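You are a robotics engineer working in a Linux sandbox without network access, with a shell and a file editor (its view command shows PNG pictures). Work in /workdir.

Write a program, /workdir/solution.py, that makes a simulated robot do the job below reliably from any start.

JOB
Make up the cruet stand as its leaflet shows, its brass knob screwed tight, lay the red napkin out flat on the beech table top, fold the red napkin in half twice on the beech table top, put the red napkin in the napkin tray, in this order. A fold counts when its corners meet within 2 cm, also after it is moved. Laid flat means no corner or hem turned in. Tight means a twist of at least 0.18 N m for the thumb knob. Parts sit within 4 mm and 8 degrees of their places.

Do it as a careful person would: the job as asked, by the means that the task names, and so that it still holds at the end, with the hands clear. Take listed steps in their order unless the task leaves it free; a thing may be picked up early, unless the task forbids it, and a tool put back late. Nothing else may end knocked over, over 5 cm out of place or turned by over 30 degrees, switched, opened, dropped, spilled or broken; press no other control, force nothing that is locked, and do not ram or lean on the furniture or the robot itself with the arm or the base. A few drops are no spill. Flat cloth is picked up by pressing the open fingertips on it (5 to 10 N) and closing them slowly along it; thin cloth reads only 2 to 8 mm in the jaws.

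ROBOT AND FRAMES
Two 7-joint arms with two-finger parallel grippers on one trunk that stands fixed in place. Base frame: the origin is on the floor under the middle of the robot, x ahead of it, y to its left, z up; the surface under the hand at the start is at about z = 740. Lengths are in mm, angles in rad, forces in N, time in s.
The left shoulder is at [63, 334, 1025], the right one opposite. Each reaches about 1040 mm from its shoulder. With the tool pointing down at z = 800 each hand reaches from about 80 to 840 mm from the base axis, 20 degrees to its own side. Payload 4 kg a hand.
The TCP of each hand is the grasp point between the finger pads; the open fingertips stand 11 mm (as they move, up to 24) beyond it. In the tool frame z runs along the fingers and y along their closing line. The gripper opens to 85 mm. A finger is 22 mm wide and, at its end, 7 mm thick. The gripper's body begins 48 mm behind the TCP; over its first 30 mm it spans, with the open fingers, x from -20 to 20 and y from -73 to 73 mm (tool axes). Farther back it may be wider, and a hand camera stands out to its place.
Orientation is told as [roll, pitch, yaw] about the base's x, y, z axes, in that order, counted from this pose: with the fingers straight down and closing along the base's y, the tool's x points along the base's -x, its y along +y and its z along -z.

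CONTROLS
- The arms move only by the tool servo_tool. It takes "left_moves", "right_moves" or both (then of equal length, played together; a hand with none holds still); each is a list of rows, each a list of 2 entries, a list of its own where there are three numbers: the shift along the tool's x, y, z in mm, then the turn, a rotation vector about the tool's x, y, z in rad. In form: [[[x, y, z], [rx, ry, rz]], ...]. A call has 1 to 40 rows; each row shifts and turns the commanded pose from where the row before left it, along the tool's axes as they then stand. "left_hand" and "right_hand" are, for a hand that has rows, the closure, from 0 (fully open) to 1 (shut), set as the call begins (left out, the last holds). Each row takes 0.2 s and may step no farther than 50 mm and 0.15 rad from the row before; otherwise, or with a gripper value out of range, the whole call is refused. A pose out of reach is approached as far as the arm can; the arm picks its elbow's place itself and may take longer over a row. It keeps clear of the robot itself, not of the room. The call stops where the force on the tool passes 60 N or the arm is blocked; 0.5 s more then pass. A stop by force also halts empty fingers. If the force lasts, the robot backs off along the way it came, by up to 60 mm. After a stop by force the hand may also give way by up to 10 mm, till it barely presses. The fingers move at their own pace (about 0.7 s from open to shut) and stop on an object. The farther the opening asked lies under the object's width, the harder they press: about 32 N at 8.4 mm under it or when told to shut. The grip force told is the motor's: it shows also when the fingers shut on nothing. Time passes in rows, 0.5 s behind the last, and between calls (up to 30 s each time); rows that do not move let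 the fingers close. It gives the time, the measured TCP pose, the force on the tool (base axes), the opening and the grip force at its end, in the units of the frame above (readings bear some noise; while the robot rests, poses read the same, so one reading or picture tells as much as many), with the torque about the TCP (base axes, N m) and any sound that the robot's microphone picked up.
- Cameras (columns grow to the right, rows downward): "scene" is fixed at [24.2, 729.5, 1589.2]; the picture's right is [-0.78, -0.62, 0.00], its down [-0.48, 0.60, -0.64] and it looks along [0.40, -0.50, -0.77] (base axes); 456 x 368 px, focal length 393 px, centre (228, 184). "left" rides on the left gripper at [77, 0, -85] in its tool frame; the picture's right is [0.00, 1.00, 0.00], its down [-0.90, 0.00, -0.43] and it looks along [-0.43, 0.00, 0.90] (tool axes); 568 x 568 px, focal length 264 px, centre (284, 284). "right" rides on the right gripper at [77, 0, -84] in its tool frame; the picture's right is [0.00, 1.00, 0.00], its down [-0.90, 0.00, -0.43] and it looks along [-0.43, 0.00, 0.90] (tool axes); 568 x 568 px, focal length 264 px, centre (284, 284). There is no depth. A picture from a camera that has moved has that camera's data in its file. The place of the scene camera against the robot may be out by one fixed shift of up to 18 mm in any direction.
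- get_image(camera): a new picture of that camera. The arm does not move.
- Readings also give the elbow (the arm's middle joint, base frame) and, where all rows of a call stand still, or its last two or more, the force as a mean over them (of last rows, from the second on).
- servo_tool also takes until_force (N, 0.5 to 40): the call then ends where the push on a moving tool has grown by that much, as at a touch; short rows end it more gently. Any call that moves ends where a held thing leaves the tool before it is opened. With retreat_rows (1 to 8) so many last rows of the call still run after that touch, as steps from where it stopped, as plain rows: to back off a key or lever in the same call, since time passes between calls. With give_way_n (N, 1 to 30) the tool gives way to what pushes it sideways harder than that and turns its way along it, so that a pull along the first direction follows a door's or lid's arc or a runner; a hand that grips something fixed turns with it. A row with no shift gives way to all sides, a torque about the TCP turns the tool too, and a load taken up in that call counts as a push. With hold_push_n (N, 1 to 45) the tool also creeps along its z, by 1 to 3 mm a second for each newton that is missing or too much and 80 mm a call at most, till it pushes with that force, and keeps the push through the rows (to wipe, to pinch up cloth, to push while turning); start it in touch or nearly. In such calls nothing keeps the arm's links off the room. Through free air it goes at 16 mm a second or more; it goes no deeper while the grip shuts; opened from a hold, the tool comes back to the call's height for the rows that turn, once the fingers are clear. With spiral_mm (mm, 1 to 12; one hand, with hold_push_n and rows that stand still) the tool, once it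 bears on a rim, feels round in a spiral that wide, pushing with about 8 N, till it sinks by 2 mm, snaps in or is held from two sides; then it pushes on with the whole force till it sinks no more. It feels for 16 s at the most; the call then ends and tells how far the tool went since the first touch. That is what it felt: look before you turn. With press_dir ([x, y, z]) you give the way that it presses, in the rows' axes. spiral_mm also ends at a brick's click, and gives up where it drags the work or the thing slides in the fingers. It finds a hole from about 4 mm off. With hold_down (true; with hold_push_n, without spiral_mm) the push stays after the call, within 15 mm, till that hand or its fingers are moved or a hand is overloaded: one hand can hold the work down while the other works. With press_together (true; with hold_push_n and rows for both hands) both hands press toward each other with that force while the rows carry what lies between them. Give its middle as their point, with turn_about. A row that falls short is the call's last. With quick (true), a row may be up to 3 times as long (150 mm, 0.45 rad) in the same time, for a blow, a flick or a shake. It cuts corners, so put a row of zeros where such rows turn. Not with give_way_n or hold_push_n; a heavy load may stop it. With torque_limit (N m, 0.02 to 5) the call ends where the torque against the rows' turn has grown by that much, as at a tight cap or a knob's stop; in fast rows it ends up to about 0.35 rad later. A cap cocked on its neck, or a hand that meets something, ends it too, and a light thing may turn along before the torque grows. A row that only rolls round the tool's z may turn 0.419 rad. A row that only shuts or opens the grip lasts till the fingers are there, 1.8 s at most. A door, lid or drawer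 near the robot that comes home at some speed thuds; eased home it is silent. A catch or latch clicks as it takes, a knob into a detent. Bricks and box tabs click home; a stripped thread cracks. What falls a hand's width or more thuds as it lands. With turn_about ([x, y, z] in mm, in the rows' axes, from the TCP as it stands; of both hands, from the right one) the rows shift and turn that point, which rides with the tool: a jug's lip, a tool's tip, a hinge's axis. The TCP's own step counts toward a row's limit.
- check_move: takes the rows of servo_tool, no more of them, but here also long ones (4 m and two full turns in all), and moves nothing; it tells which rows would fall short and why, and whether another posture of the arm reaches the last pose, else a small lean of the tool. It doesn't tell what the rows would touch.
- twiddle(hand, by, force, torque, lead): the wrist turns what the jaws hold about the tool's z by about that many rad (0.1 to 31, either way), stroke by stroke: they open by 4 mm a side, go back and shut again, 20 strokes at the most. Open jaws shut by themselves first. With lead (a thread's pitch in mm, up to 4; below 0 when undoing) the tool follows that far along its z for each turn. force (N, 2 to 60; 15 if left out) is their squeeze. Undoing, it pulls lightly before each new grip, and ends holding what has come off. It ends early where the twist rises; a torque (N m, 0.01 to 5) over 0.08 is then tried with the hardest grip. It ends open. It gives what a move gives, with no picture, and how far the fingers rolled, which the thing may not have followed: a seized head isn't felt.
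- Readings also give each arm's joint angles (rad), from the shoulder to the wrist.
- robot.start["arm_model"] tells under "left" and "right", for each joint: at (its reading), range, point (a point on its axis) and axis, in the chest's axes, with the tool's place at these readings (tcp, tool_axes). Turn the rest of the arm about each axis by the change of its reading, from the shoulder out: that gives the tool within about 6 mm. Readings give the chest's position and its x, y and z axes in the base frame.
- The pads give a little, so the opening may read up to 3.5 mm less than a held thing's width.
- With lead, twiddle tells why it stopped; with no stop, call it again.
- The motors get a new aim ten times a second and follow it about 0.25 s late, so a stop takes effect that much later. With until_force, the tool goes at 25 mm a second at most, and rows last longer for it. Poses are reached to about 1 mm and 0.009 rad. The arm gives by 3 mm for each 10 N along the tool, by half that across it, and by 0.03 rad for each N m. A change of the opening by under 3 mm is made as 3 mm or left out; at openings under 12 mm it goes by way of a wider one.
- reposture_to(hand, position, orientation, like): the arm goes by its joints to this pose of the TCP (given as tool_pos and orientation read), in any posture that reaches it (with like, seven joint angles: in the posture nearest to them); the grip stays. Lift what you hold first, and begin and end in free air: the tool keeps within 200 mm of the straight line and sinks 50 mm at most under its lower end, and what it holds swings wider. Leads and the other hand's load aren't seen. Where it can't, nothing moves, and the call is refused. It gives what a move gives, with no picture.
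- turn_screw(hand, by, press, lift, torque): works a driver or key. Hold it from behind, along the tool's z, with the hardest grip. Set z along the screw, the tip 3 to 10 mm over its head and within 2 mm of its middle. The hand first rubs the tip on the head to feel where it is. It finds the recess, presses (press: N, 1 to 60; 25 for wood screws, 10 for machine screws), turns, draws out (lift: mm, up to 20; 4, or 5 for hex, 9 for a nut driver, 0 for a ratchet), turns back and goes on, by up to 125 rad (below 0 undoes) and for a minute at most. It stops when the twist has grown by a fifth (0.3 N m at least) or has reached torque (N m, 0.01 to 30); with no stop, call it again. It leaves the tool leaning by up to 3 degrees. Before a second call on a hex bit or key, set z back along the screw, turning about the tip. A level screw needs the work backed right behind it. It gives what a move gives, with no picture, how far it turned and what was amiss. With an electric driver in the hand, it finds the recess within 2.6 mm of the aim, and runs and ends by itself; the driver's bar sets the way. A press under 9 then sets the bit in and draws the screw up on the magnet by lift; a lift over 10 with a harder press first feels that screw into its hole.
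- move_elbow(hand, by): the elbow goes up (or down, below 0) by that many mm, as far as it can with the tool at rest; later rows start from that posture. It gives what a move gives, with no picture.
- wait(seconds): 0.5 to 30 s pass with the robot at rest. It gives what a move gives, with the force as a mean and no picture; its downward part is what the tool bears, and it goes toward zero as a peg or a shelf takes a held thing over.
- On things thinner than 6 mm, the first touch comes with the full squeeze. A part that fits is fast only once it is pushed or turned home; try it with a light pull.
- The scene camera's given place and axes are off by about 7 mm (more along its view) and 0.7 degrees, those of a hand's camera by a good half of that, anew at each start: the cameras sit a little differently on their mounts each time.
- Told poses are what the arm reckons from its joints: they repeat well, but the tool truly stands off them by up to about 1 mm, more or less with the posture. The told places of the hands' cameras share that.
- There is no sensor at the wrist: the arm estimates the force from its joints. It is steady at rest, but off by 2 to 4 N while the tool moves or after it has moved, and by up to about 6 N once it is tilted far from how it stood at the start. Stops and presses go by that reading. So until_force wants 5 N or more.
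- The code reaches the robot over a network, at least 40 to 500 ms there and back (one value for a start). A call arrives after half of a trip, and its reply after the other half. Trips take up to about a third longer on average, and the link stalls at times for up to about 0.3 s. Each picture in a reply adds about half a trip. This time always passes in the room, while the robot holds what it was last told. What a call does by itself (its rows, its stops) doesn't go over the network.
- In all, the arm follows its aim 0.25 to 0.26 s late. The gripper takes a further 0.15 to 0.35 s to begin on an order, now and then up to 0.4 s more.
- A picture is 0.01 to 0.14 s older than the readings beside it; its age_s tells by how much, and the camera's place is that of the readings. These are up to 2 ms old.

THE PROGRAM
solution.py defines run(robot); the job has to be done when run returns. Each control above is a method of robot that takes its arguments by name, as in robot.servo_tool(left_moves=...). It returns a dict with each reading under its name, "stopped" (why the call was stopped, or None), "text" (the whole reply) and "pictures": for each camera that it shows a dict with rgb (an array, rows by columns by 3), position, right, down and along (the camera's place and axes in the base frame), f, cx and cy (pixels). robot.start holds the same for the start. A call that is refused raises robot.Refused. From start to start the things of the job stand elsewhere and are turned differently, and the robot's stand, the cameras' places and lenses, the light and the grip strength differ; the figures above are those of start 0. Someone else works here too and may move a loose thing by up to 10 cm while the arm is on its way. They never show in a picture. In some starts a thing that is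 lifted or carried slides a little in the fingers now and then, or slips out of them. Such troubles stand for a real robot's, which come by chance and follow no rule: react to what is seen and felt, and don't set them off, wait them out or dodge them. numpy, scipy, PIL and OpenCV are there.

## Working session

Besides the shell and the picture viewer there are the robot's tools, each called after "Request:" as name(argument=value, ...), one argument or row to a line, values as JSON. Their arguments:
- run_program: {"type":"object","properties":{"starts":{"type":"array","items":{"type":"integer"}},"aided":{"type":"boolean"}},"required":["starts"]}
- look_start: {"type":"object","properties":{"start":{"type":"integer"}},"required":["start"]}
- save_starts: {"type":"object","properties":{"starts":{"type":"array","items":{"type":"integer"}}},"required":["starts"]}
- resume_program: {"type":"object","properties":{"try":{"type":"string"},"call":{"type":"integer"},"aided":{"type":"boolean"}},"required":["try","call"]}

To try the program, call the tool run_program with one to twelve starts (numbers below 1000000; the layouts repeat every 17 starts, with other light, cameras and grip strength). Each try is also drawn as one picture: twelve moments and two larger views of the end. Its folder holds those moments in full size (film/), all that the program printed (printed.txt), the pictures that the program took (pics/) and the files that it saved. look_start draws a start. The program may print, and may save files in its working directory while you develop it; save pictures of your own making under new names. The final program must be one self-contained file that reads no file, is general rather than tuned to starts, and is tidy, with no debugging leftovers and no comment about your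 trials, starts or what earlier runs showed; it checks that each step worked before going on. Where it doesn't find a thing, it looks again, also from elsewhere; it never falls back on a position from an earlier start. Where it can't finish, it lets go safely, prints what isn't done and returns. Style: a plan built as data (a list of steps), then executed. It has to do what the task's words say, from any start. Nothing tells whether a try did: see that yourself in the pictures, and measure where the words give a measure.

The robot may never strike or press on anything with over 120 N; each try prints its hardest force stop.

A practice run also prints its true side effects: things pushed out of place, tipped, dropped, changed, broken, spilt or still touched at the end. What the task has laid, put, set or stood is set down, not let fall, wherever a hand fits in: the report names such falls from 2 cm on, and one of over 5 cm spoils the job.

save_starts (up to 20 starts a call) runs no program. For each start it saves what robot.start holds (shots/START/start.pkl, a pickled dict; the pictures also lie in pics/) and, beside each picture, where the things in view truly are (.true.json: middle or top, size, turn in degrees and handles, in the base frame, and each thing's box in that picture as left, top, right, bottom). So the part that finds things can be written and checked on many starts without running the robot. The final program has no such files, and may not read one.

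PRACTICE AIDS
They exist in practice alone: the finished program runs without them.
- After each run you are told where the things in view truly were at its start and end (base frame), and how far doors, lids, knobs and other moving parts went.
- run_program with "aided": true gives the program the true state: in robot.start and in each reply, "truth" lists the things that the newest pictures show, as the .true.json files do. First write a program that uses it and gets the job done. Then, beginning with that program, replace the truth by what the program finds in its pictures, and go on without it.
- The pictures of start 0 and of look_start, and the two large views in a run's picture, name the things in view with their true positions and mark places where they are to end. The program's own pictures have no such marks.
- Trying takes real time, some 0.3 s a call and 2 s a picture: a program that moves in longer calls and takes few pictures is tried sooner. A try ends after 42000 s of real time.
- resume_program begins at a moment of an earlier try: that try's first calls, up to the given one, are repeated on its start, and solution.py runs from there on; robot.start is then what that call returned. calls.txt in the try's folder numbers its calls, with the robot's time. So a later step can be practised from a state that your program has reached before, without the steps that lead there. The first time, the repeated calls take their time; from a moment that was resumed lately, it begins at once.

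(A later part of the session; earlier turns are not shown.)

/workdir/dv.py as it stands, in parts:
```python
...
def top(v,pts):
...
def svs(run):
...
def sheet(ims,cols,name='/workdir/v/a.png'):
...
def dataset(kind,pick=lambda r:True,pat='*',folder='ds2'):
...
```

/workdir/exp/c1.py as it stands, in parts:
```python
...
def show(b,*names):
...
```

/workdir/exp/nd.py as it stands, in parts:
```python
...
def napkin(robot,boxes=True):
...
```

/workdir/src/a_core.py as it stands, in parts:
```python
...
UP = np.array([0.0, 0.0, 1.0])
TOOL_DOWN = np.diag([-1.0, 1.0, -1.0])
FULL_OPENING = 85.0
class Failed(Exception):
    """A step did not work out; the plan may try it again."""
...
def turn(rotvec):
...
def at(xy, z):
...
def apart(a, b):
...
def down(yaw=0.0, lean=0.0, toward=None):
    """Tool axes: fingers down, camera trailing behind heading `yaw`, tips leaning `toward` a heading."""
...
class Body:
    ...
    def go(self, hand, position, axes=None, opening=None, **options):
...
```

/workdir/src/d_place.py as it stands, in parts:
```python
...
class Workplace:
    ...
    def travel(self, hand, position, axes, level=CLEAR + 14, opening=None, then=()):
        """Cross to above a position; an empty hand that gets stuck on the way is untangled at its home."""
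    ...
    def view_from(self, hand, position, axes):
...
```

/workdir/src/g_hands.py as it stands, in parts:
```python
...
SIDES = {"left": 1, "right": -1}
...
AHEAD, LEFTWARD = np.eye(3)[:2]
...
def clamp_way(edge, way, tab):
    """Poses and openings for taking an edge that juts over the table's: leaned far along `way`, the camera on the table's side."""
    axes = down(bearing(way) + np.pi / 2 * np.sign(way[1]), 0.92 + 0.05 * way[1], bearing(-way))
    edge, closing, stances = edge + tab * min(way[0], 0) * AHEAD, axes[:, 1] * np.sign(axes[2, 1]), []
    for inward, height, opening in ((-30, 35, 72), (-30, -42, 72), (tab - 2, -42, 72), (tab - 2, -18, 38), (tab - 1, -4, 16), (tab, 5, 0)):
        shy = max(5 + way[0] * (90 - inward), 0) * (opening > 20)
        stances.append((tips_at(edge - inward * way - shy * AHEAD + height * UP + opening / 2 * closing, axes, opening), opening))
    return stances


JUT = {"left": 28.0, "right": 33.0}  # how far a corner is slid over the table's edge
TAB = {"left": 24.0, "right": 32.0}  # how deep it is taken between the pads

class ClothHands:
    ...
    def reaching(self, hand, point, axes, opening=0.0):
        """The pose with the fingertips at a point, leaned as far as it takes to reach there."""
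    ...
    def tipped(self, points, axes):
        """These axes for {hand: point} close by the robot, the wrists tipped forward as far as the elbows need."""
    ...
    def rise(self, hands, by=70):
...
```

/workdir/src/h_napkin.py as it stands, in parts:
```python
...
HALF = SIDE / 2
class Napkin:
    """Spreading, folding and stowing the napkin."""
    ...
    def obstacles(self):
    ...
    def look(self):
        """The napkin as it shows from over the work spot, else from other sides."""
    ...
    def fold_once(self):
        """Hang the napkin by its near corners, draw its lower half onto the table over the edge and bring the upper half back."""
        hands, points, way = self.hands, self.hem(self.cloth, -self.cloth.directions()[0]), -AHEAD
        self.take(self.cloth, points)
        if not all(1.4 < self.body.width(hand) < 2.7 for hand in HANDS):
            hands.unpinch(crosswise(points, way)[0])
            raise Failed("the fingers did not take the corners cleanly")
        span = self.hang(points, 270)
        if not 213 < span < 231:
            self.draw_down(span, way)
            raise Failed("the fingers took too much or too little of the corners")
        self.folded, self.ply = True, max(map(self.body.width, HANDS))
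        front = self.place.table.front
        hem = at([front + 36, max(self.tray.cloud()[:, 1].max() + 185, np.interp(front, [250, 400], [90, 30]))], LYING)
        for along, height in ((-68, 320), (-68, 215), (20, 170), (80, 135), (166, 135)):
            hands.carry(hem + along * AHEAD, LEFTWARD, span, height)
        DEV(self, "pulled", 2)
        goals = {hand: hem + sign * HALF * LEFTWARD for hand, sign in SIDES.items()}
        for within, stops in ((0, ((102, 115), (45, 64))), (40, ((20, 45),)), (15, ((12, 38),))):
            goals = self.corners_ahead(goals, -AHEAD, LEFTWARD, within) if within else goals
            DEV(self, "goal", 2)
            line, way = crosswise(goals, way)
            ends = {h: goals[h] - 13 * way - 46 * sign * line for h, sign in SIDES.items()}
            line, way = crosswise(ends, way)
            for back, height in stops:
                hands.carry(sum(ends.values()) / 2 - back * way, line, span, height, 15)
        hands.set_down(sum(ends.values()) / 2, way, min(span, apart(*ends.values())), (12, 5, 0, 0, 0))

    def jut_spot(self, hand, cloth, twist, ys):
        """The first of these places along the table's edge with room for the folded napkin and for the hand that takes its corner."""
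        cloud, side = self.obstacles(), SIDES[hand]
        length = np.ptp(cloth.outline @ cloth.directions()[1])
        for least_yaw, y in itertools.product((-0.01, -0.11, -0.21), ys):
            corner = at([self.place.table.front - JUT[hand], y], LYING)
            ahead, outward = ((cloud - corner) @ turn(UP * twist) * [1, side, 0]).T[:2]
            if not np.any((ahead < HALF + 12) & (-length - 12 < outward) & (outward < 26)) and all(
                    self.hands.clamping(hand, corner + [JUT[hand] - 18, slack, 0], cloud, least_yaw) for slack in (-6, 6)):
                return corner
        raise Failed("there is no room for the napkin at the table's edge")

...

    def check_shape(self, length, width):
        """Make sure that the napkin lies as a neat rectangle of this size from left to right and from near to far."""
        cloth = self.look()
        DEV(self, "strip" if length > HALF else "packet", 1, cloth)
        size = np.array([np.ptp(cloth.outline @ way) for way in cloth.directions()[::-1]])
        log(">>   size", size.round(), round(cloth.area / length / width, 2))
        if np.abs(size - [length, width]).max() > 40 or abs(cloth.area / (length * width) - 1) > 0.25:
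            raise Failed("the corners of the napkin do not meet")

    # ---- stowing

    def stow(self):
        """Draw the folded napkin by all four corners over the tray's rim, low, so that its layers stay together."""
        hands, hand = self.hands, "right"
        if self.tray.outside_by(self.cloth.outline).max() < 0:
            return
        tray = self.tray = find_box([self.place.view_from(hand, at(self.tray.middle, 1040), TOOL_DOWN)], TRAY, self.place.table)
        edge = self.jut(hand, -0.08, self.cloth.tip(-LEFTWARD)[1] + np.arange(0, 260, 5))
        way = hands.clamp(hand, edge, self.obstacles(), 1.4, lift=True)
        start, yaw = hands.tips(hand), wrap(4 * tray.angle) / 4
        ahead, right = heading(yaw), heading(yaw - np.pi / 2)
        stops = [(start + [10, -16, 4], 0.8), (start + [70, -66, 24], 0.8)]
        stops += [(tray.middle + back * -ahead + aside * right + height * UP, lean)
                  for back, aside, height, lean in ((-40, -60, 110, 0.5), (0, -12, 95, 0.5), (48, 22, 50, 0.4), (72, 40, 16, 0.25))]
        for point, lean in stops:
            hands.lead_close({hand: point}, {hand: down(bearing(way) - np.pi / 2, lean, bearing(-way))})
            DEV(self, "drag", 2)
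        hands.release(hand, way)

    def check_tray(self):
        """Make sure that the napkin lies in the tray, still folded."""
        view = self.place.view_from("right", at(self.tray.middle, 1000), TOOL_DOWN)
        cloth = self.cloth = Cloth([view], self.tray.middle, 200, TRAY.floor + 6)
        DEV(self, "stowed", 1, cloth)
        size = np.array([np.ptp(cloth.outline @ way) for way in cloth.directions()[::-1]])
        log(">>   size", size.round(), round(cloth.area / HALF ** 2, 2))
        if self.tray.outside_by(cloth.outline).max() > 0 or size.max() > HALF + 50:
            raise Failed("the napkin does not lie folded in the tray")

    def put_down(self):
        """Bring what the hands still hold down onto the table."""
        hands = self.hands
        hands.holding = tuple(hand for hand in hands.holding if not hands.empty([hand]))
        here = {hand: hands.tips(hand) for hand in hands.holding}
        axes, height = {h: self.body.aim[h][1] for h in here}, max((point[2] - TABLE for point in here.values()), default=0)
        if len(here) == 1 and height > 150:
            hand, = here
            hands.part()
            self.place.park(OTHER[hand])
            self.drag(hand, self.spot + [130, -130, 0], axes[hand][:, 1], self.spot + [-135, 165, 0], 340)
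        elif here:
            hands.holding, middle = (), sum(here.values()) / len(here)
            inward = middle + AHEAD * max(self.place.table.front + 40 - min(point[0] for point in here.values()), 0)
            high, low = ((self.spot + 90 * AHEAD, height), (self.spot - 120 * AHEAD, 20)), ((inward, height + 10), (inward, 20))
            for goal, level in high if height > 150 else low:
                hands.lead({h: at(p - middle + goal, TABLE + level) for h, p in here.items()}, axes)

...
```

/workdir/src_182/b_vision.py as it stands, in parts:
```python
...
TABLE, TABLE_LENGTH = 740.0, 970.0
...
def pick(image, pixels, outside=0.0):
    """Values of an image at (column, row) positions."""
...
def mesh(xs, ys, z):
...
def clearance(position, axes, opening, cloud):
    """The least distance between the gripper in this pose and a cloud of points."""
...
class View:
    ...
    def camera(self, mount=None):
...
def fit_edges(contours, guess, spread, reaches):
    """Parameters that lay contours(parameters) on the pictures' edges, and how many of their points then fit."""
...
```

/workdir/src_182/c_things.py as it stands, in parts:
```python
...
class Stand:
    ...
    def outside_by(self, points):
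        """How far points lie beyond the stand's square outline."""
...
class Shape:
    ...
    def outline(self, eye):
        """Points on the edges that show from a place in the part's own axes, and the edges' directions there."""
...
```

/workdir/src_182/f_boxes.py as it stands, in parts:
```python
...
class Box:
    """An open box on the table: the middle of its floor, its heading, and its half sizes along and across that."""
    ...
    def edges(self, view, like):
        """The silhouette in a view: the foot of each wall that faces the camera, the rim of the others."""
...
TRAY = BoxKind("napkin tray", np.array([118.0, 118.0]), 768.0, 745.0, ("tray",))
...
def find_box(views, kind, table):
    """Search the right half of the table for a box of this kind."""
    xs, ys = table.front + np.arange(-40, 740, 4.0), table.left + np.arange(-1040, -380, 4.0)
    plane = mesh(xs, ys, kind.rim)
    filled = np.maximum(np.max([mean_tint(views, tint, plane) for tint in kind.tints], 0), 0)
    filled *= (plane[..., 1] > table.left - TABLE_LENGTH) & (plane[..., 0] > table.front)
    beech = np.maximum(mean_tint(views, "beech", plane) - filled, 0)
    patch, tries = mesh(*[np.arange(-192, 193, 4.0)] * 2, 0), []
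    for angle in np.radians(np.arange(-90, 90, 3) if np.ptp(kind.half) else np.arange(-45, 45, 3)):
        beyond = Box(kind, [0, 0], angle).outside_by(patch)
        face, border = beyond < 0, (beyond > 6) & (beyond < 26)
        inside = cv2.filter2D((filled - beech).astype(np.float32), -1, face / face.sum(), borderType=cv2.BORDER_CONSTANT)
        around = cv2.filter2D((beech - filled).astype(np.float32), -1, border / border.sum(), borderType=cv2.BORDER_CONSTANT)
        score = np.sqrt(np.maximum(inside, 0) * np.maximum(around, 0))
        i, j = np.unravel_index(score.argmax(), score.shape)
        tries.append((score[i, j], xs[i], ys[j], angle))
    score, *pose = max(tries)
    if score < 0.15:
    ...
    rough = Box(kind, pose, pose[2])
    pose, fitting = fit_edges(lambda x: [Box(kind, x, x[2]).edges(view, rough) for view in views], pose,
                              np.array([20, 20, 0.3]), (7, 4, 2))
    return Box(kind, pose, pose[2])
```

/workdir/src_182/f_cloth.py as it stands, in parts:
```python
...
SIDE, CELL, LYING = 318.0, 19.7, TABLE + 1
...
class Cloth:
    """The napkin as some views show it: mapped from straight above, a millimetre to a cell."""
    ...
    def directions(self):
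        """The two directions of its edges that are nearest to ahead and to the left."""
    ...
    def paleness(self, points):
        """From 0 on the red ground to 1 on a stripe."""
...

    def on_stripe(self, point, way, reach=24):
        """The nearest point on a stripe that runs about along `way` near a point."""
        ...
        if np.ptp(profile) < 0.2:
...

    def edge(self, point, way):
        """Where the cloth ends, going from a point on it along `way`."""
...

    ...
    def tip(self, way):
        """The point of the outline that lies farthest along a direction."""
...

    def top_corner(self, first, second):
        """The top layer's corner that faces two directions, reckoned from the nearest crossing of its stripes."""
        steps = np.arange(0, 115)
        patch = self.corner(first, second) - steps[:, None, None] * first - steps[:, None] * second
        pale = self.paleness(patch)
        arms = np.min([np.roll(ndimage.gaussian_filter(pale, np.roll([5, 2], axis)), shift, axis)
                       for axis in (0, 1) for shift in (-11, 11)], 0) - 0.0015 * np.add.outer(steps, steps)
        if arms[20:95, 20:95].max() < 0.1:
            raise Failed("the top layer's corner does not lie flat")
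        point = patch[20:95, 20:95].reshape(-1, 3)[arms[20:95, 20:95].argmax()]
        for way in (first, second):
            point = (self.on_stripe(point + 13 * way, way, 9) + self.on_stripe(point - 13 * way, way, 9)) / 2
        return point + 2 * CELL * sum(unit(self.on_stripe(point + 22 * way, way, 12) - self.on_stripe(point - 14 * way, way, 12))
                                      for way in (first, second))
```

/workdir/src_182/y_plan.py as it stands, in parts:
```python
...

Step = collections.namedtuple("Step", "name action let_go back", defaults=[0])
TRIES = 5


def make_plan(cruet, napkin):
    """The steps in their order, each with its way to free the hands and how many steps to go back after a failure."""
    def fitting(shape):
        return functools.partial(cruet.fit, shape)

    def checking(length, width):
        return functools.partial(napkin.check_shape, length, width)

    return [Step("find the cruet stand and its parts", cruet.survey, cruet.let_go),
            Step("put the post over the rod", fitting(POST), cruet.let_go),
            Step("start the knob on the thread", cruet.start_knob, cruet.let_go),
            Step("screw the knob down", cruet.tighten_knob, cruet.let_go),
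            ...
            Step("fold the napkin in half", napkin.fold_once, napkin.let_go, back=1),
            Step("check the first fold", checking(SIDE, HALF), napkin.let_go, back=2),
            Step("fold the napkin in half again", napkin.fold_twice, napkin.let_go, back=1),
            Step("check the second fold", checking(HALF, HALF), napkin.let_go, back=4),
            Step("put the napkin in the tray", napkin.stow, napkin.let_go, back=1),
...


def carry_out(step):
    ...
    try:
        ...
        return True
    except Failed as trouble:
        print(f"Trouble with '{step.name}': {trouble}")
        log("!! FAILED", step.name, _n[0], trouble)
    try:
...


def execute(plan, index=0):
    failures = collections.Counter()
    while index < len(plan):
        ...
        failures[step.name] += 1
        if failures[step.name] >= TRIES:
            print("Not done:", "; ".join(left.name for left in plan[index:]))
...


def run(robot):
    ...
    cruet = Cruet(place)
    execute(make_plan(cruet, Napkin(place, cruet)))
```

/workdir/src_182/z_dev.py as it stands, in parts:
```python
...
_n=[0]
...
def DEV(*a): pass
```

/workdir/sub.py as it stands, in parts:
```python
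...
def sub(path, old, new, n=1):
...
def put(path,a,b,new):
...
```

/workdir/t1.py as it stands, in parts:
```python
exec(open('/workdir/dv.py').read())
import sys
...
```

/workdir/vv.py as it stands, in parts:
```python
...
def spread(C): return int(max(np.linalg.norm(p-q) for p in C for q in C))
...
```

```bash
cd /workdir && cat > /tmp/ed.py <<'E'
exec(open('/workdir/sub.py').read())
f='src/f_cloth.py'
put(f,'    def on_stripe(','    def edge(','')
put(f,'    def top_corner(',None,'''    def top_corner(self, first, second):
        """The top layer's corner that faces two directions, going by the stripes that cross near it, and how well they show."""
        pale, steps = ndimage.gaussian_filter(self.paleness(self.plane).astype(np.float32), 1.5), np.arange(22, 66)
        spots = (self.tip(first + second) - steps[:, None, None] * first - steps[:, None] * second).reshape(-1, 3)
        scores, arms = [], []
        for way, length in ((first, 31), (second, 31), (-first, 21), (-second, 21)):
            ways = np.array([turn(UP * angle) @ way for angle in np.linspace(-0.4, 0.4, 17)])
            lines = spots[:, None, None] + ways[:, None] * np.arange(5, length, 2.5)[:, None] - self.origin
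            along = pick(pale, lines[..., 1::-1].reshape(len(spots), -1, 2)).reshape(lines.shape[:3])
            along = along.mean(2) + along.min(2)
            scores.append(along.max(1))
            arms.append(0.25 * way + 0.75 * ways[along.argmax(1)])
        scores = np.array(scores) + 1e-6
        best = np.argmax(scores.min(0) + scores.mean(0))
        return spots[best] + 2 * CELL * (arms[0][best] + arms[1][best]), scores[:2, best].min() / scores[:, best].max()

    def layers_meet(self, first, second):
        """Whether the corner that faces two directions is one point, with the top layer lying flat out to it."""
        tip, (top, flatness) = self.tip(first + second), self.top_corner(first, second)
        near = self.outline[np.linalg.norm(self.outline - tip, axis=1) < 42]
        ends = [near[np.argmax(near @ way)] for way in (first + 0.38 * second, second + 0.38 * first)]
        log(">>   meet", round(apart(*ends)), round(max(apart(top, point) for point in (tip, *ends))), round(flatness * 100))
        return apart(*ends) < 17.5 and flatness > 0.55 and max(apart(top, point) for point in (tip, *ends)) < 22
''')
f='src/f_boxes.py'
sub(f,'''    pose, fitting = fit_edges(lambda x: [Box(kind, x, x[2]).edges(view, rough) for view in views], pose,
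                              np.array([20, 20, 0.3]), (7, 4, 2))''','''    pose, _ = fit_edges(lambda x: [Box(kind, x, x[2]).edges(view, rough) for view in views], pose,
                        np.array([20, 20, 0.3]), (7, 4, 2))''')
E
python3 /tmp/ed.py; cat > v5.py <<'E'
exec(open('/workdir/vv.py').read())
import sys
L=[]
def log(*a): L.append(a[1:])
R=[]
for kind,over,z in (('c_packet','packet',745),('c_tray_top','stowed',750),('c_strip','strip',743)):
    V=list(dataset(kind)); O=list(dataset(over))
    for a in V[::2]:
        o=max((o for o in O if o.run==a.run and o.n<a.n),key=lambda o:o.n); big=Cloth([o],a.C.mean(0),330,z); ah,le=big.directions(); s=SIDES[a.cam]
        C=a.C if over!='strip' else a.C[np.argsort(-s*a.C[:,1])[:2]]
        try: ok=Cloth([a],big.tip(s*le-ah),110,z,600).layers_meet(-ah,s*le)
        except Failed: continue
        R.append((over=='strip',spread(C),spread(C*[1,1,0]),a.run[-3:]+over[:3],*L[-1],'' if ok else 'REJ'))
R.sort(key=lambda r:r[:3])
for k in (0,1): print(' | '.join(' '.join(map(str,r[1:])) for r in R if r[0]==k),'\n')
E
timeout 500 python3 v5.py
```

```text
9 8 150pac 5 3 99  | 9 9 142pac 1 7 94  | 10 10 150sto 1 3 98  | 11 11 137pac 11 14 98  | 12 8 152sto 8 10 98  | 13 6 152pac 1 9 97  | 13 13 137pac 0 10 98  | 13 13 139pac 13 20 97  | 15 15 165pac 17 11 98  | 16 15 144sto 2 18 99  | 16 16 137sto 0 6 99  | 17 10 161pac 9 9 65  | 17 16 153pac 9 8 99  | 17 17 139sto 10 21 99  | 17 17 153sto 14 12 99  | 18 18 162pac 14 14 99  | 18 18 162sto 1 17 100  | 19 15 155pac 13 12 98  | 20 19 147pac 1 5 35 REJ | 23 15 144pac 21 23 97 REJ | 25 24 151pac 24 17 99 REJ | 26 26 161sto 19 19 99 REJ | 28 28 165sto 22 20 98 REJ | 31 30 143pac 25 37 96 REJ 

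1 1 142str 0 10 87  | 2 1 137str 1 13 61  | 2 2 152str 2 14 91  | 3 2 139str 4 8 83  | 3 3 137str 1 7 99  | 3 3 162str 6 6 99  | 4 2 161str 1 7 97  | 4 4 139str 3 5 98  | 4 4 144str 1 2 97  | 4 4 153str 8 6 98  | 4 4 155str 1 7 57  | 4 4 157str 1 7 98  | 4 4 165str 2 7 99  | 5 5 137str 0 5 95  | 5 5 150str 6 10 98  | 5 5 152str 2 5 98  | 5 5 157str 7 12 98  | 5 5 157str 0 1 85  | 6 5 145str 7 13 96  | 6 6 149str 2 3 98  | 6 6 151str 1 10 93  | 7 6 137str 9 18 41 REJ | 7 7 147str 3 2 97  | 7 7 166str 3 10 98  | 8 8 142str 9 12 98  | 8 8 147str 11 7 99  | 8 8 149str 0 3 98  | 8 8 165str 4 13 97  | 9 8 161str 13 18 96  | 10 9 145str 9 13 95  | 10 10 150str 0 13 89  | 11 11 155str 12 10 98  | 11 11 166str 3 15 97  | 12 12 144str 13 9 97  | 13 12 151str 1 11 98  | 14 14 157str 14 8 99  | 16 15 143str 2 17 91  | 16 16 143str 0 17 99  | 18 18 153str 18 14 97 REJ | 21 21 162str 21 19 96 REJ | 22 22 156str 1 10 70  | 24 19 145str 0 5 94  | 31 31 156str 1 25 50 REJ | 35 35 145str 1 19 34 REJ 
```

View /workdir/runs/182_start165/film.png

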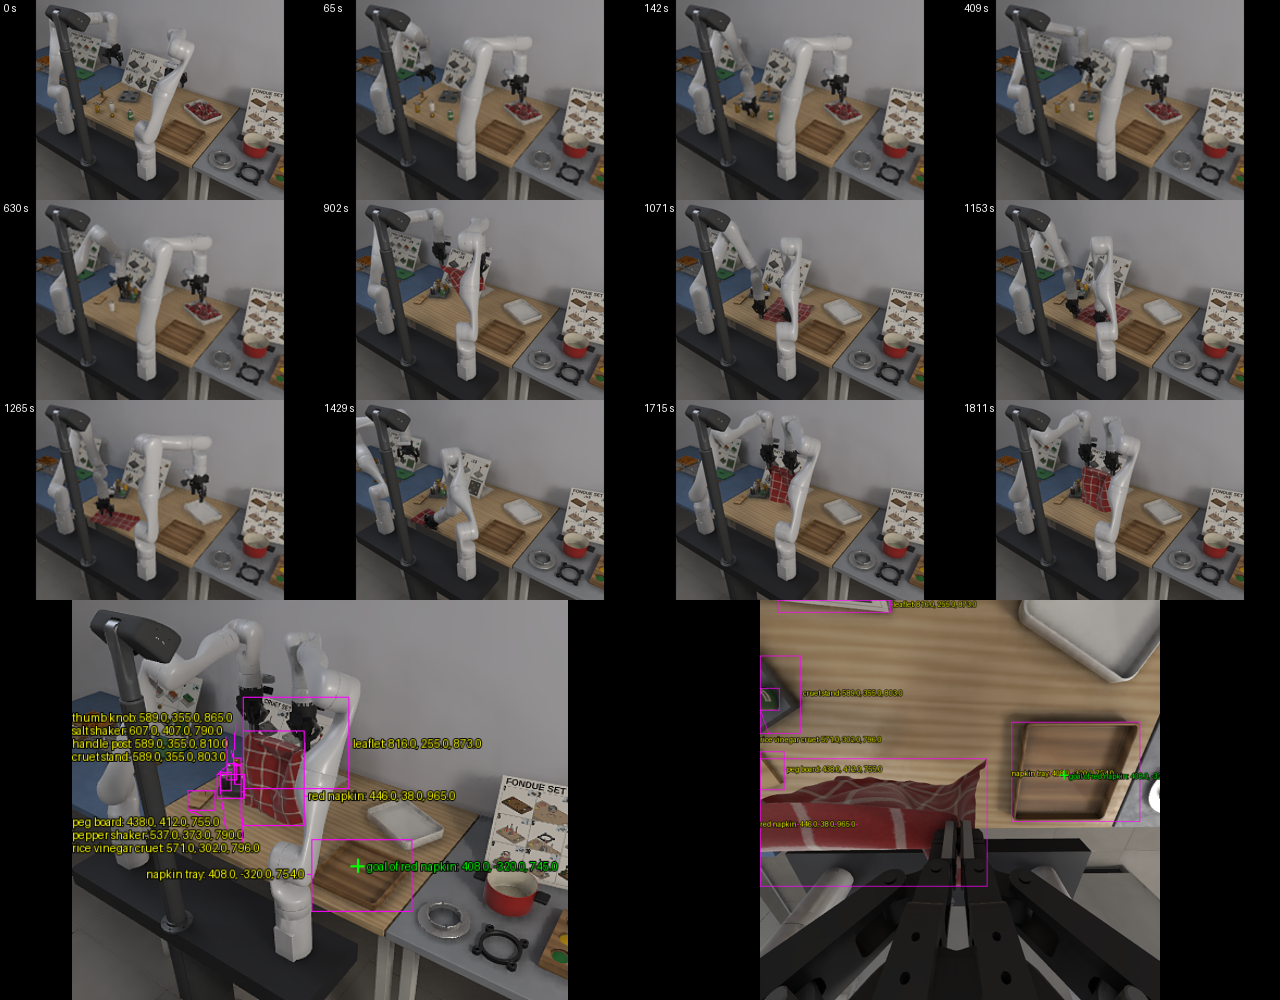

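```bash
cd /workdir && python3 f6.py 180 182 | grep ' L ' | cut -c1-150; cat > t2.py <<'E'
exec(open('/workdir/dv.py').read())
V,st=svs('182_start165')
for v in V:
    if 570<v.n<600 : print(v.n,v.cam,v.camera()[0].round())
v=[v for v in V if 570<v.n<600][-1]
g=np.arange(500); im=top(v,mesh(450-g,350-g,740)).copy(); im=np.clip(im*2.,0,255).astype(np.uint8)
for x in (100,150,200,250): cv2.line(im,(0,450-x),(30,450-x),(0,255,0)); cv2.putText(im,str(x),(32,454-x),0,.4,(0,255,0))
sheet([im],1)
E
timeout 200 python3 t2.py
```

```text
137 L way-0.15 goal -26 tip -19 w 1.9 Fx   0   2 Fz   3 | 0:-26   1 >-26  10 | 3:-22 -10 >-23  16
137 L way-0.15 goal -26 tip -18 w 1.9 Fx   0   1 Fz   4 | 3:-17   0 >-16  14 | 0:-22  -2 >-20  16
139 L way 0.00 goal -26 tip -19 w 2.2 Fx  -1   2 Fz   2 | 0:-28  -1 >-27  19 | 3:-21  -8 >-20  19
142 L way-0.05 goal -26 tip -18 w 2.0 Fx   0   1 Fz   0 | 1:-24  -1 >-23  12 | 0:-22  -6 >-22  17
143 L way-0.15 goal -28 tip -21 w 1.2 Fx  -3   0 Fz   2 | 1:-24   3 >-21  13 | 0:-14   1 >-11  17
143 L way-0.15 goal -28 tip -20 w 1.7 Fx  -3   0 Fz   1 | 1:-25   3 >-20  14 | 0:-17   1 >-13  17
144 L way-0.20 goal -27 tip -20 w 2.1 Fx   1   4 Fz   2 | 3:-15 -15 >-21  12 | 0:-25  -7 >-26  12
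147 L way-0.10 goal -26 tip -18 w 1.9 Fx  -1   2 Fz   2 | 3:-18  -2 >-16  16 | 0:-25  -1 >-25  16
149 L way-0.20 goal -26 tip -19 w 2.1 Fx  -1   1 Fz   2 | 3:-18  -8 >-18  14 | 0:-25  -4 >-25  14
150 L way-0.15 goal -26 tip -18 w 1.7 Fx   0   3 Fz   4 | 1:-24   1 >-23   8 | 0:-22  -3 >-20  16
151 L way-0.05 goal -26 tip -18 w 2.1 Fx   1   2 Fz   3 | 3:-30  -2 >-32   5 | 0:-26  -6 >-26  16
152 L way-0.20 goal -26 tip -18 w 2.0 Fx  -2   0 Fz   2 | 1:-21   0 >-21  13 | 0:-26  -1 >-25  15
153 L way-0.05 goal -28 tip -19 w 1.9 Fx  -3  -2 Fz   1 | 0:-30  -8 >-31   9 | 3:-15  -7 >-16  16
155 L way-0.05 goal -28 tip -19 w 2.0 Fx  -1   0 Fz   2 | 0:-30  -7 >-29  18 | 3:-20  -9 >-19  21
157 L way-0.05 goal -28 tip -18 w 2.0 Fx  -2   0 Fz   2 | 1:-25  -6 >-25  14 | 0:-28 -10 >-28  16
157 L way-0.05 goal -32 tip -21 w 2.0 Fx  -2  -1 Fz   2 | 3:-29   0 >-28   9 | 2:-20   0 >-20  17
161 L way-0.20 goal -29 tip -19 w 2.0 Fx   1   2 Fz   2 | 1:-27   1 >-25  16 | 0:-28  -4 >-26  18
162 L way-0.15 goal -30 tip -19 w 2.0 Fx  -1   1 Fz   0 | 0:-30  -4 >-31   6 | 3:-17   4 >-15  20
165 L way-0.05 goal -28 tip -18 w 2.0 Fx  -2   1 Fz   2 | 0:-33 -19 >-40   2 | 3:-23 -18 >-28  17
166 L way-0.20 goal -28 tip -19 w 2.1 Fx  -2   0 Fz   0 | 1:-26   1 >-26   8 | 0:-28   0 >-26  16
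575 right [327. -20. 899.]
577 right [ 327. -130.  899.]
582 right [ 335. -316. 1122.]
586 right [ 371.   29. 1083.]
595 right [ 369.  179. 1082.]
```

View /workdir/v/a.png

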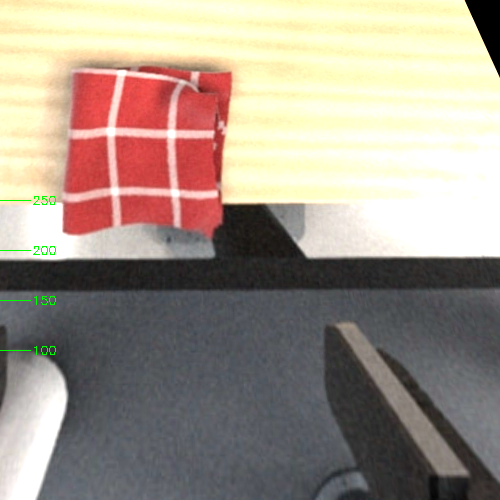

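```bash
cd /workdir && cat > /tmp/ed.py <<'E'
exec(open('/workdir/sub.py').read())
f='src/g_hands.py'
sub(f,'edge + tab * min(way[0], 0) * AHEAD','edge + 0.6 * tab * min(way[0], 0) * AHEAD')
sub(f,'''JUT = {"left": 28.0, "right": 33.0}  # how far a corner is slid over the table's edge
TAB = {"left": 24.0, "right": 32.0}  # how deep it is taken between the pads''','''JUT = {"left": 28.0, "right": 32.0}  # how far a corner is slid over the table's edge
TAB = {"left": 24.0, "right": 32.0}  # how deep it is taken between the pads
SPLAY = {"left": 0.0, "right": 0.15}  # how far the hand should then be turned away from that edge''')
f='src/h_napkin.py'
sub(f,'itertools.product((-0.01, -0.11, -0.21), ys)','itertools.product(np.arange(SPLAY[hand] - 0.01, -0.27, -0.1), ys)')
sub(f,'goals[h] - 13 * way','goals[h] - 15 * way')
sub(f,'np.arange(0, 260, 5))','np.arange(0, 320, 5))')
put(f,'    def check_shape(','    # ---- stowing','''    def check_corner(self, side, level):
        """Look closely at the near corner on one side, and make sure that the layers meet there."""
        hands, (ahead, left), cloud = self.hands, self.cloth.directions(), self.obstacles()
        corner, poses = self.cloth.tip(side * left - ahead), []
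        for aside in (0, 25, 50, 75):
            point = at(corner - [10, side * aside, 0], TABLE + 66)
            axes = hands.tipped({"right": point}, {"right": down(np.pi)})["right"]
            poses.append(hands.reaching("right", point, axes, FULL_OPENING))
        position, axes = max(poses, key=lambda pose: min(clearance(*pose, FULL_OPENING, cloud), 8))
        self.place.travel("right", position, axes, opening=FULL_OPENING)
        self.body.go("right", position, axes)
        view = self.place.look("right")
        hands.rise(["right"], 110)
        if not Cloth([view], corner, 110, level, 600).layers_meet(-ahead, side * left):
            raise Failed("the corners of the napkin do not meet")

    def check_fold(self, length):
        """Make sure that the napkin lies on the table as a neat rectangle, so long from left to right, its corners together."""
        cloth = self.look()
        DEV(self, "strip" if length > HALF else "packet", 1, cloth)
        size = np.array([np.ptp(cloth.outline @ way) for way in cloth.directions()[::-1]])
        log(">>   size", size.round(), round(cloth.area / length / HALF, 2))
        if np.abs(size - [length, HALF]).max() > 40 or abs(cloth.area / (length * HALF) - 1) > 0.25:
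            raise Failed("the napkin does not lie folded")
        if min(box.outside_by(cloth.outline).min() for box in (self.tray, self.basket)) < -12:
            raise Failed("the napkin does not lie on the table")
        for side in (1, -1) if length > HALF else (-1,):
            self.check_corner(side, LYING + 2 * SIDE / length)

''')
sub(f,'''        if self.tray.outside_by(self.cloth.outline).max() < 0:
            return
''','')
put(f,'    def check_tray(','    def put_down(','''    def check_tray(self):
        """Make sure that the napkin lies in the tray, still folded."""
        view = self.place.view_from("right", at(self.tray.middle, 1000), TOOL_DOWN)
        tray = find_box([view], TRAY, self.place.table)
        if apart(tray.middle, self.tray.middle) > 25:
            self.tray = tray
        cloth = self.cloth = Cloth([view], self.tray.middle, 200, TRAY.floor + 6)
        DEV(self, "stowed", 1, cloth)
        size = np.array([np.ptp(cloth.outline @ way) for way in cloth.directions()[::-1]])
        log(">>   size", size.round(), round(cloth.area / HALF ** 2, 2), round(self.tray.outside_by(cloth.outline).max()))
        if self.tray.outside_by(cloth.outline).max() > 0 or size.max() > HALF + 50:
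            raise Failed("the napkin does not lie folded in the tray")
        self.check_corner(-1, TRAY.floor + 5)

''')
f='src/y_plan.py'
put(f,'Step = collections','    return [Step(','''Step = collections.namedtuple("Step", "name action let_go back", defaults=[0])
TROUBLES = (Failed, ArithmeticError, LookupError, ValueError, cv2.error)
TRIES = 6
PATIENCE = 3600  # seconds after which a failed step is not tried again


def make_plan(cruet, napkin):
    """The steps in their order, each with its way to free the hands and how many steps to go back after a failure."""
    def fitting(shape):
        return functools.partial(cruet.fit, shape)

    def checking(length):
        return functools.partial(napkin.check_fold, length)

''')
sub(f,'checking(SIDE, HALF)','checking(SIDE)'); sub(f,'checking(HALF, HALF)','checking(HALF)')
sub(f,'except Failed as trouble','except TROUBLES as trouble',2)
sub(f,'def execute(plan, index=0):\n    failures = collections.Counter()','def execute(plan, body):\n    index, failures = 0, collections.Counter()')
sub(f,'if failures[step.name] >= TRIES:','if failures[step.name] >= TRIES or body.now["time_s"] > PATIENCE:')
sub(f,'execute(make_plan(cruet, Napkin(place, cruet)))','execute(make_plan(cruet, Napkin(place, cruet)), place.body)')
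sub(f,'log("!! FAILED", step.name, _n[0], trouble)','log("!! FAILED", step.name, _n[0], trouble, "" if isinstance(trouble, Failed) else __import__("traceback").format_exc())')
E
python3 /tmp/ed.py; python3 fin.py; grep -n "count = \|, count" src/*.py | head; cat src/b_vision.py
```

```text
unused: []
unused in __init__ {'count'}
unused in __init__ {'count'}
undefined: set() lines 2530 widest 142
src/a_core.py:124:def glide(start, end, count, spin=0):
src/a_core.py:128:            for t in np.arange(1, count + 1) / count]
src/a_core.py:237:        count = max(rows_needed(self.aim[h], g, step, spins[h], swing) for h, g in goals.items())
src/a_core.py:238:        return self.play({h: glide(self.aim[h], g, count, spins[h]) for h, g in goals.items()}, **options)
src/b_vision.py:123:        """Log brightness, red/green and green/blue, counted from the beech top's."""
src/c_things.py:122:            count = int(np.ceil(length / spacing))
src/c_things.py:246:    count = 3 if lying else 2
src/c_things.py:373:        labels, count = ndimage.label(ndimage.binary_opening(back, np.ones((13, 13))))
src/f_cloth.py:26:        labels, count = ndimage.label(cv2.morphologyEx(red, cv2.MORPH_CLOSE, disc(9)))


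# ---------------------------------------------------------------- cameras

TABLE, TABLE_LENGTH = 740.0, 970.0
ENDLESS = 9.0

# Bounds on log brightness, log red/green and log green/blue, each counted from the beech top's.
TINTS = {
    "beech": ((-0.9, 0.6), (-0.07, 0.075), (-0.10, 0.11)),
    "blue": ((-1.0, 0.3), (-0.50, -0.25), (-0.65, -0.37)),
    "grey": ((-0.9, 0.1), (-0.23, -0.07), (-0.37, -0.15)),
    "white": ((-0.7, ENDLESS), (-0.22, -0.02), (-0.33, -0.09)),
    "steel": ((-0.7, ENDLESS), (-0.24, -0.04), (-0.36, -0.12)),
    "black": ((-ENDLESS, -0.5), (-0.35, 0.075), (-0.50, 0.12)),
    "yellow": ((-1.7, ENDLESS), (-0.04, 0.40), (0.25, ENDLESS)),
    "green": ((-2.0, 0.2), (-ENDLESS, -0.12), (-0.08, 0.45)),
    "brown": ((-1.4, -0.2), (0.06, 0.30), (-0.08, 0.32)),
    "tray": ((-1.5, -0.05), (0.055, 0.26), (-0.06, 0.30)),
    "red": ((-ENDLESS, ENDLESS), (0.36, ENDLESS), (-0.50, -0.02)),
    "hole": ((-ENDLESS, -1.15), (-ENDLESS, ENDLESS), (-ENDLESS, ENDLESS)),
}
TINT_SOFTNESS = np.array([0.2, 0.03, 0.06])

# Edges of one open fingertip in the tool frame, each with its brighter side on the right.
FINGER_EDGES = (((11, 44.1, -26), (11, 44.1, 3)), ((11, 49.4, -6), (11, 49.4, -24)),
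                ((7, 42.5, 9.2), (-7, 42.5, 9.2)), ((-10.5, 42.5, 1), (-10.5, 42.5, -16)))
MOUNT_SPREAD = np.array([4.0, 4.0, 7.0, 0.007, 0.007, 0.007])


def pick(image, pixels, outside=0.0):
    """Values of an image at (column, row) positions."""
    return ndimage.map_coordinates(image, [pixels[..., 1], pixels[..., 0]], order=1, cval=outside)


def mesh(xs, ys, z):
    return np.stack(np.broadcast_arrays(np.asarray(xs, float)[:, None], np.asarray(ys, float)[None], float(z)), -1)


def ring(count):
    angles = np.arange(count) * 2 * np.pi / count
    return np.stack([np.cos(angles), np.sin(angles), 0 * angles], 1)


def hand_boxes(opening):
    """The gripper as boxes (lowest corner, highest corner) in the tool frame."""
    gap, tip = opening / 2, tip_reach(opening)
    finger = [((-11, gap, tip - 8), (11, gap + 7.5, tip)), ((-11, gap, tip - 30), (11, gap + 12, tip - 8)),
              ((-14, gap, tip - 48), (14, gap + 22, tip - 30))]
    mirrored = [((low[0], -high[1], low[2]), (high[0], -low[1], high[2])) for low, high in finger]
    wide = 62 + 0.13 * opening
    rest = [((-20, -wide + 14, -48), (20, -gap, tip - 48)), ((-20, gap, -48), (20, wide - 14, tip - 48)),
            ((-20, -wide, -78), (20, wide, -48)), ((-44, -wide, -110), (44, wide, -78)),
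            ((-48, -48, -300), (48, 48, -110)), ((40, -26, -125), (100, 26, -70))]
    return np.array(finger + mirrored + rest, float)


def clearance(position, axes, opening, cloud):
    """The least distance between the gripper in this pose and a cloud of points."""
    boxes, local = hand_boxes(opening), (cloud - position) @ axes
    gaps = np.maximum(np.maximum(boxes[:, :1] - local, local - boxes[:, 1:]), 0)
    return float(np.linalg.norm(gaps, axis=2).min())


def droop(axes, opening):
    """How far the gripper's lowest corner hangs under the TCP."""
    return float(-(hand_boxes(opening) * axes[2]).min(1).sum(1).min())


class Eye:
    """What has been learnt about a hand camera: how it sits on its mount and how it renders beech."""

    def __init__(self):
        self.mount = np.zeros(6)
        self.beech = None


class View:
    """One picture from a hand camera."""

    def __init__(self, picture, eye, tool, opening):
        self.eye, self.tool, self.opening = eye, tool, opening
        self.focal, self.middle = picture["f"], np.array([picture["cx"], picture["cy"]]) - 0.5
        axes = np.array([picture["right"], picture["down"], picture["along"]], float).T
        self.told = np.array(picture["position"], float), Rotation.from_matrix(axes).as_matrix()
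        rgb = np.asarray(picture["rgb"], np.float32)
        self.light = np.log(rgb.mean(2) + 10)
        logs = np.log(cv2.GaussianBlur(rgb, (0, 0), 0.6) + 6)
        self.logs = np.dstack([logs.mean(2), logs[..., 0] - logs[..., 1], logs[..., 1] - logs[..., 2]])
        self.channels = np.array([self.light, 1.5 * self.logs[..., 1], self.logs[..., 2]])
        self.cache = {}

    def camera(self, mount=None):
        mount = self.eye.mount if mount is None else mount
        return self.told[0] + self.told[1] @ mount[:3], self.told[1] @ turn(mount[3:])

    def project(self, points, mount=None):
        position, axes = self.camera(mount)
        local = (points - position) @ axes
        return local[..., :2] / np.maximum(local[..., 2:], 1.0) * self.focal + self.middle

    def from_tool(self, points):
        return self.tool[0] + np.asarray(points, float) @ self.tool[1].T

    def unmasked(self):
        """This view with no margin left out round the gripper, for a colour that the gripper does not have."""
        self.cache = {"clear": np.ones(self.light.shape, np.float32)}
        return self

    def clear(self):
        """1 where the picture is not taken up by the gripper."""
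        if "clear" not in self.cache:
            mask = self.cache["clear"] = np.ones(self.light.shape, np.float32)
            for low, high in hand_boxes(self.opening)[:-2]:
                corners = np.array(list(itertools.product(*zip(low - 1.5, high + 1.5))))
                corners[:, 0] = np.minimum(corners[:, 0], 30)
                pixels = np.clip(self.project(self.from_tool(corners)), -2000, 2000)
                cv2.fillConvexPoly(mask, cv2.convexHull(pixels.astype(np.int32)), 0)
            mask[int(0.8 * len(mask)):] = 0
        return self.cache["clear"]

    def colours(self):
        """Log brightness, red/green and green/blue, counted from the beech top's."""
        if "colours" not in self.cache:
            colours = self.cache["colours"] = self.logs - self.eye.beech
            beech = (np.abs(colours) < [0.9, 0.04, 0.06]).all(2) & (self.clear() > 0)
            if beech.sum() > 5000:
                colours[..., 0] -= np.median(colours[beech, 0])
        return self.cache["colours"]

    def tint(self, name):
        """From -1 where a pixel surely lacks this tint to 1 where it has it; 0 behind the gripper."""
        if name not in self.cache:
            low, high = np.array(TINTS[name]).T
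            margin = np.minimum(self.colours() - low, high - self.colours()) / TINT_SOFTNESS
            self.cache[name] = (np.clip(margin.min(2), -1, 1) * self.clear()).astype(np.float32)
        return self.cache[name]

    def tint_at(self, name, points):
        return pick(self.tint(name), self.project(points))

    def sees(self, points):
        return pick(self.clear(), self.project(points))

    def contour(self, points, tangents, mount=None, coloured=False):
        """An edge in the picture, for fit_edges."""
        image = self.channels if coloured else self.light
        return image, self.project(points, mount), self.project(points + 0.3 * tangents, mount)


def mean_tint(views, name, points):
    seen = sum(view.sees(points) for view in views)
    return sum(view.tint_at(name, points) for view in views) / np.maximum(seen, 1.0)


def right_of(pixels, ahead):
    along = ahead - pixels
    along /= np.maximum(np.linalg.norm(along, axis=-1, keepdims=True), 1e-9)
    return np.stack([-along[..., 1], along[..., 0]], -1)


def find_edges(image, pixels, ahead, reach):
    """The steepest edge near each point of a contour: its place, the normal, and whether it is there at all.

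    In a grey image only a rise to the right counts; in a stack of channels any change does."""
    normals, steps = right_of(pixels, ahead), np.arange(-reach - 1.5, reach + 1.6, 0.125)
    lines = pixels[:, None] + normals[:, None] * steps[:, None]

    def slope(channel):
        profile = sum(pick(channel, lines + side * normals[:, None, ::-1] * [1, -1], np.nan) for side in (-1, 0, 1))
        return np.nan_to_num(ndimage.gaussian_filter1d(profile / 3, 6, axis=1, order=1)[:, 12:-12] * 8)

    rise = slope(image) if image.ndim == 2 else np.linalg.norm([slope(channel) for channel in image], axis=0)
    return pixels + normals * steps[12:-12][rise.argmax(1), None], normals, rise.max(1) > 0.04


def fit_edges(contours, guess, spread, reaches):
    """Parameters that lay contours(parameters) on the pictures' edges, and how many of their points then fit."""
    guess = best = np.array(guess, float)
    for reach in reaches:
        edges = [find_edges(*contour, reach) for contour in contours(best)]

        def gaps(trial):
            return np.concatenate([((contour[1] - place) * normal).sum(1)[found]
                                   for contour, (place, normal, found) in zip(contours(trial), edges)])

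        def misses(trial):
            scale = max(reach / 5, 0.5)
            sizes = gaps(trial) / scale
            return np.r_[(trial - guess) / spread, scale * np.sign(sizes) * np.sqrt(np.log1p(sizes ** 2))]

        best = guess + spread * optimize.least_squares(lambda x: misses(guess + spread * x), (best - guess) / spread,
                                                       ftol=1e-5).x
    return best, int((np.abs(gaps(best)) < 0.8).sum())


def finger_contour(views):
    """The open fingertips as a function of the mount, in the median of these pictures."""
    image, view = np.median([view.light for view in views], 0), views[0]
    lines = [(np.array(a) * [1, side, 1], np.array(b) * [1, side, 1], side)
             for a, b in FINGER_EDGES for side in (1, -1)]
    points = view.from_tool(np.vstack([np.linspace(a, b, 12) for a, b, _ in lines]))
    tangents = np.repeat([unit(b - a) * side for a, b, side in lines], 12, 0) @ view.tool[1].T
    return lambda mount: (image, *view.contour(points, tangents, mount)[1:])


def calibrate(eye, views):
    """Learn a camera's mount from its own fingertips, and its colour of beech, from views of the table."""
    contour = finger_contour(views)
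    image = cv2.GaussianBlur(contour(np.zeros(6))[0], (0, 0), 1.2)

    def contrast(mount):
        _, pixels, ahead = contour(mount)
        across = 2 * right_of(pixels, ahead)
        return np.clip(pick(image, pixels + across) - pick(image, pixels - across), -0.4, 0.4).sum()

    sideways, forward = np.arange(-9, 9.1, 1.5), np.arange(-18, 18.1, 3.0)
    rough = max((np.r_[shift, 0, 0, 0] for shift in itertools.product(sideways, sideways, forward)), key=contrast)
    eye.mount, fitting = fit_edges(lambda mount: [contour(mount)], rough, MOUNT_SPREAD, (5, 3, 2))
    if fitting < 48:
        raise Failed("the camera does not show the fingertips clearly")
    samples = np.vstack([view.logs[20:300:4, 80:-80:4].reshape(-1, 3) for view in views])
    woody = samples[(samples[:, 1] > 0.04) & (samples[:, 1] < 0.3) & (samples[:, 2] > 0.06) & (samples[:, 2] < 0.5)]
    eye.beech = np.median(woody, 0)
    eye.beech = np.median(woody[(np.abs(woody - eye.beech) < [0.5, 0.05, 0.08]).all(1)], 0)
```

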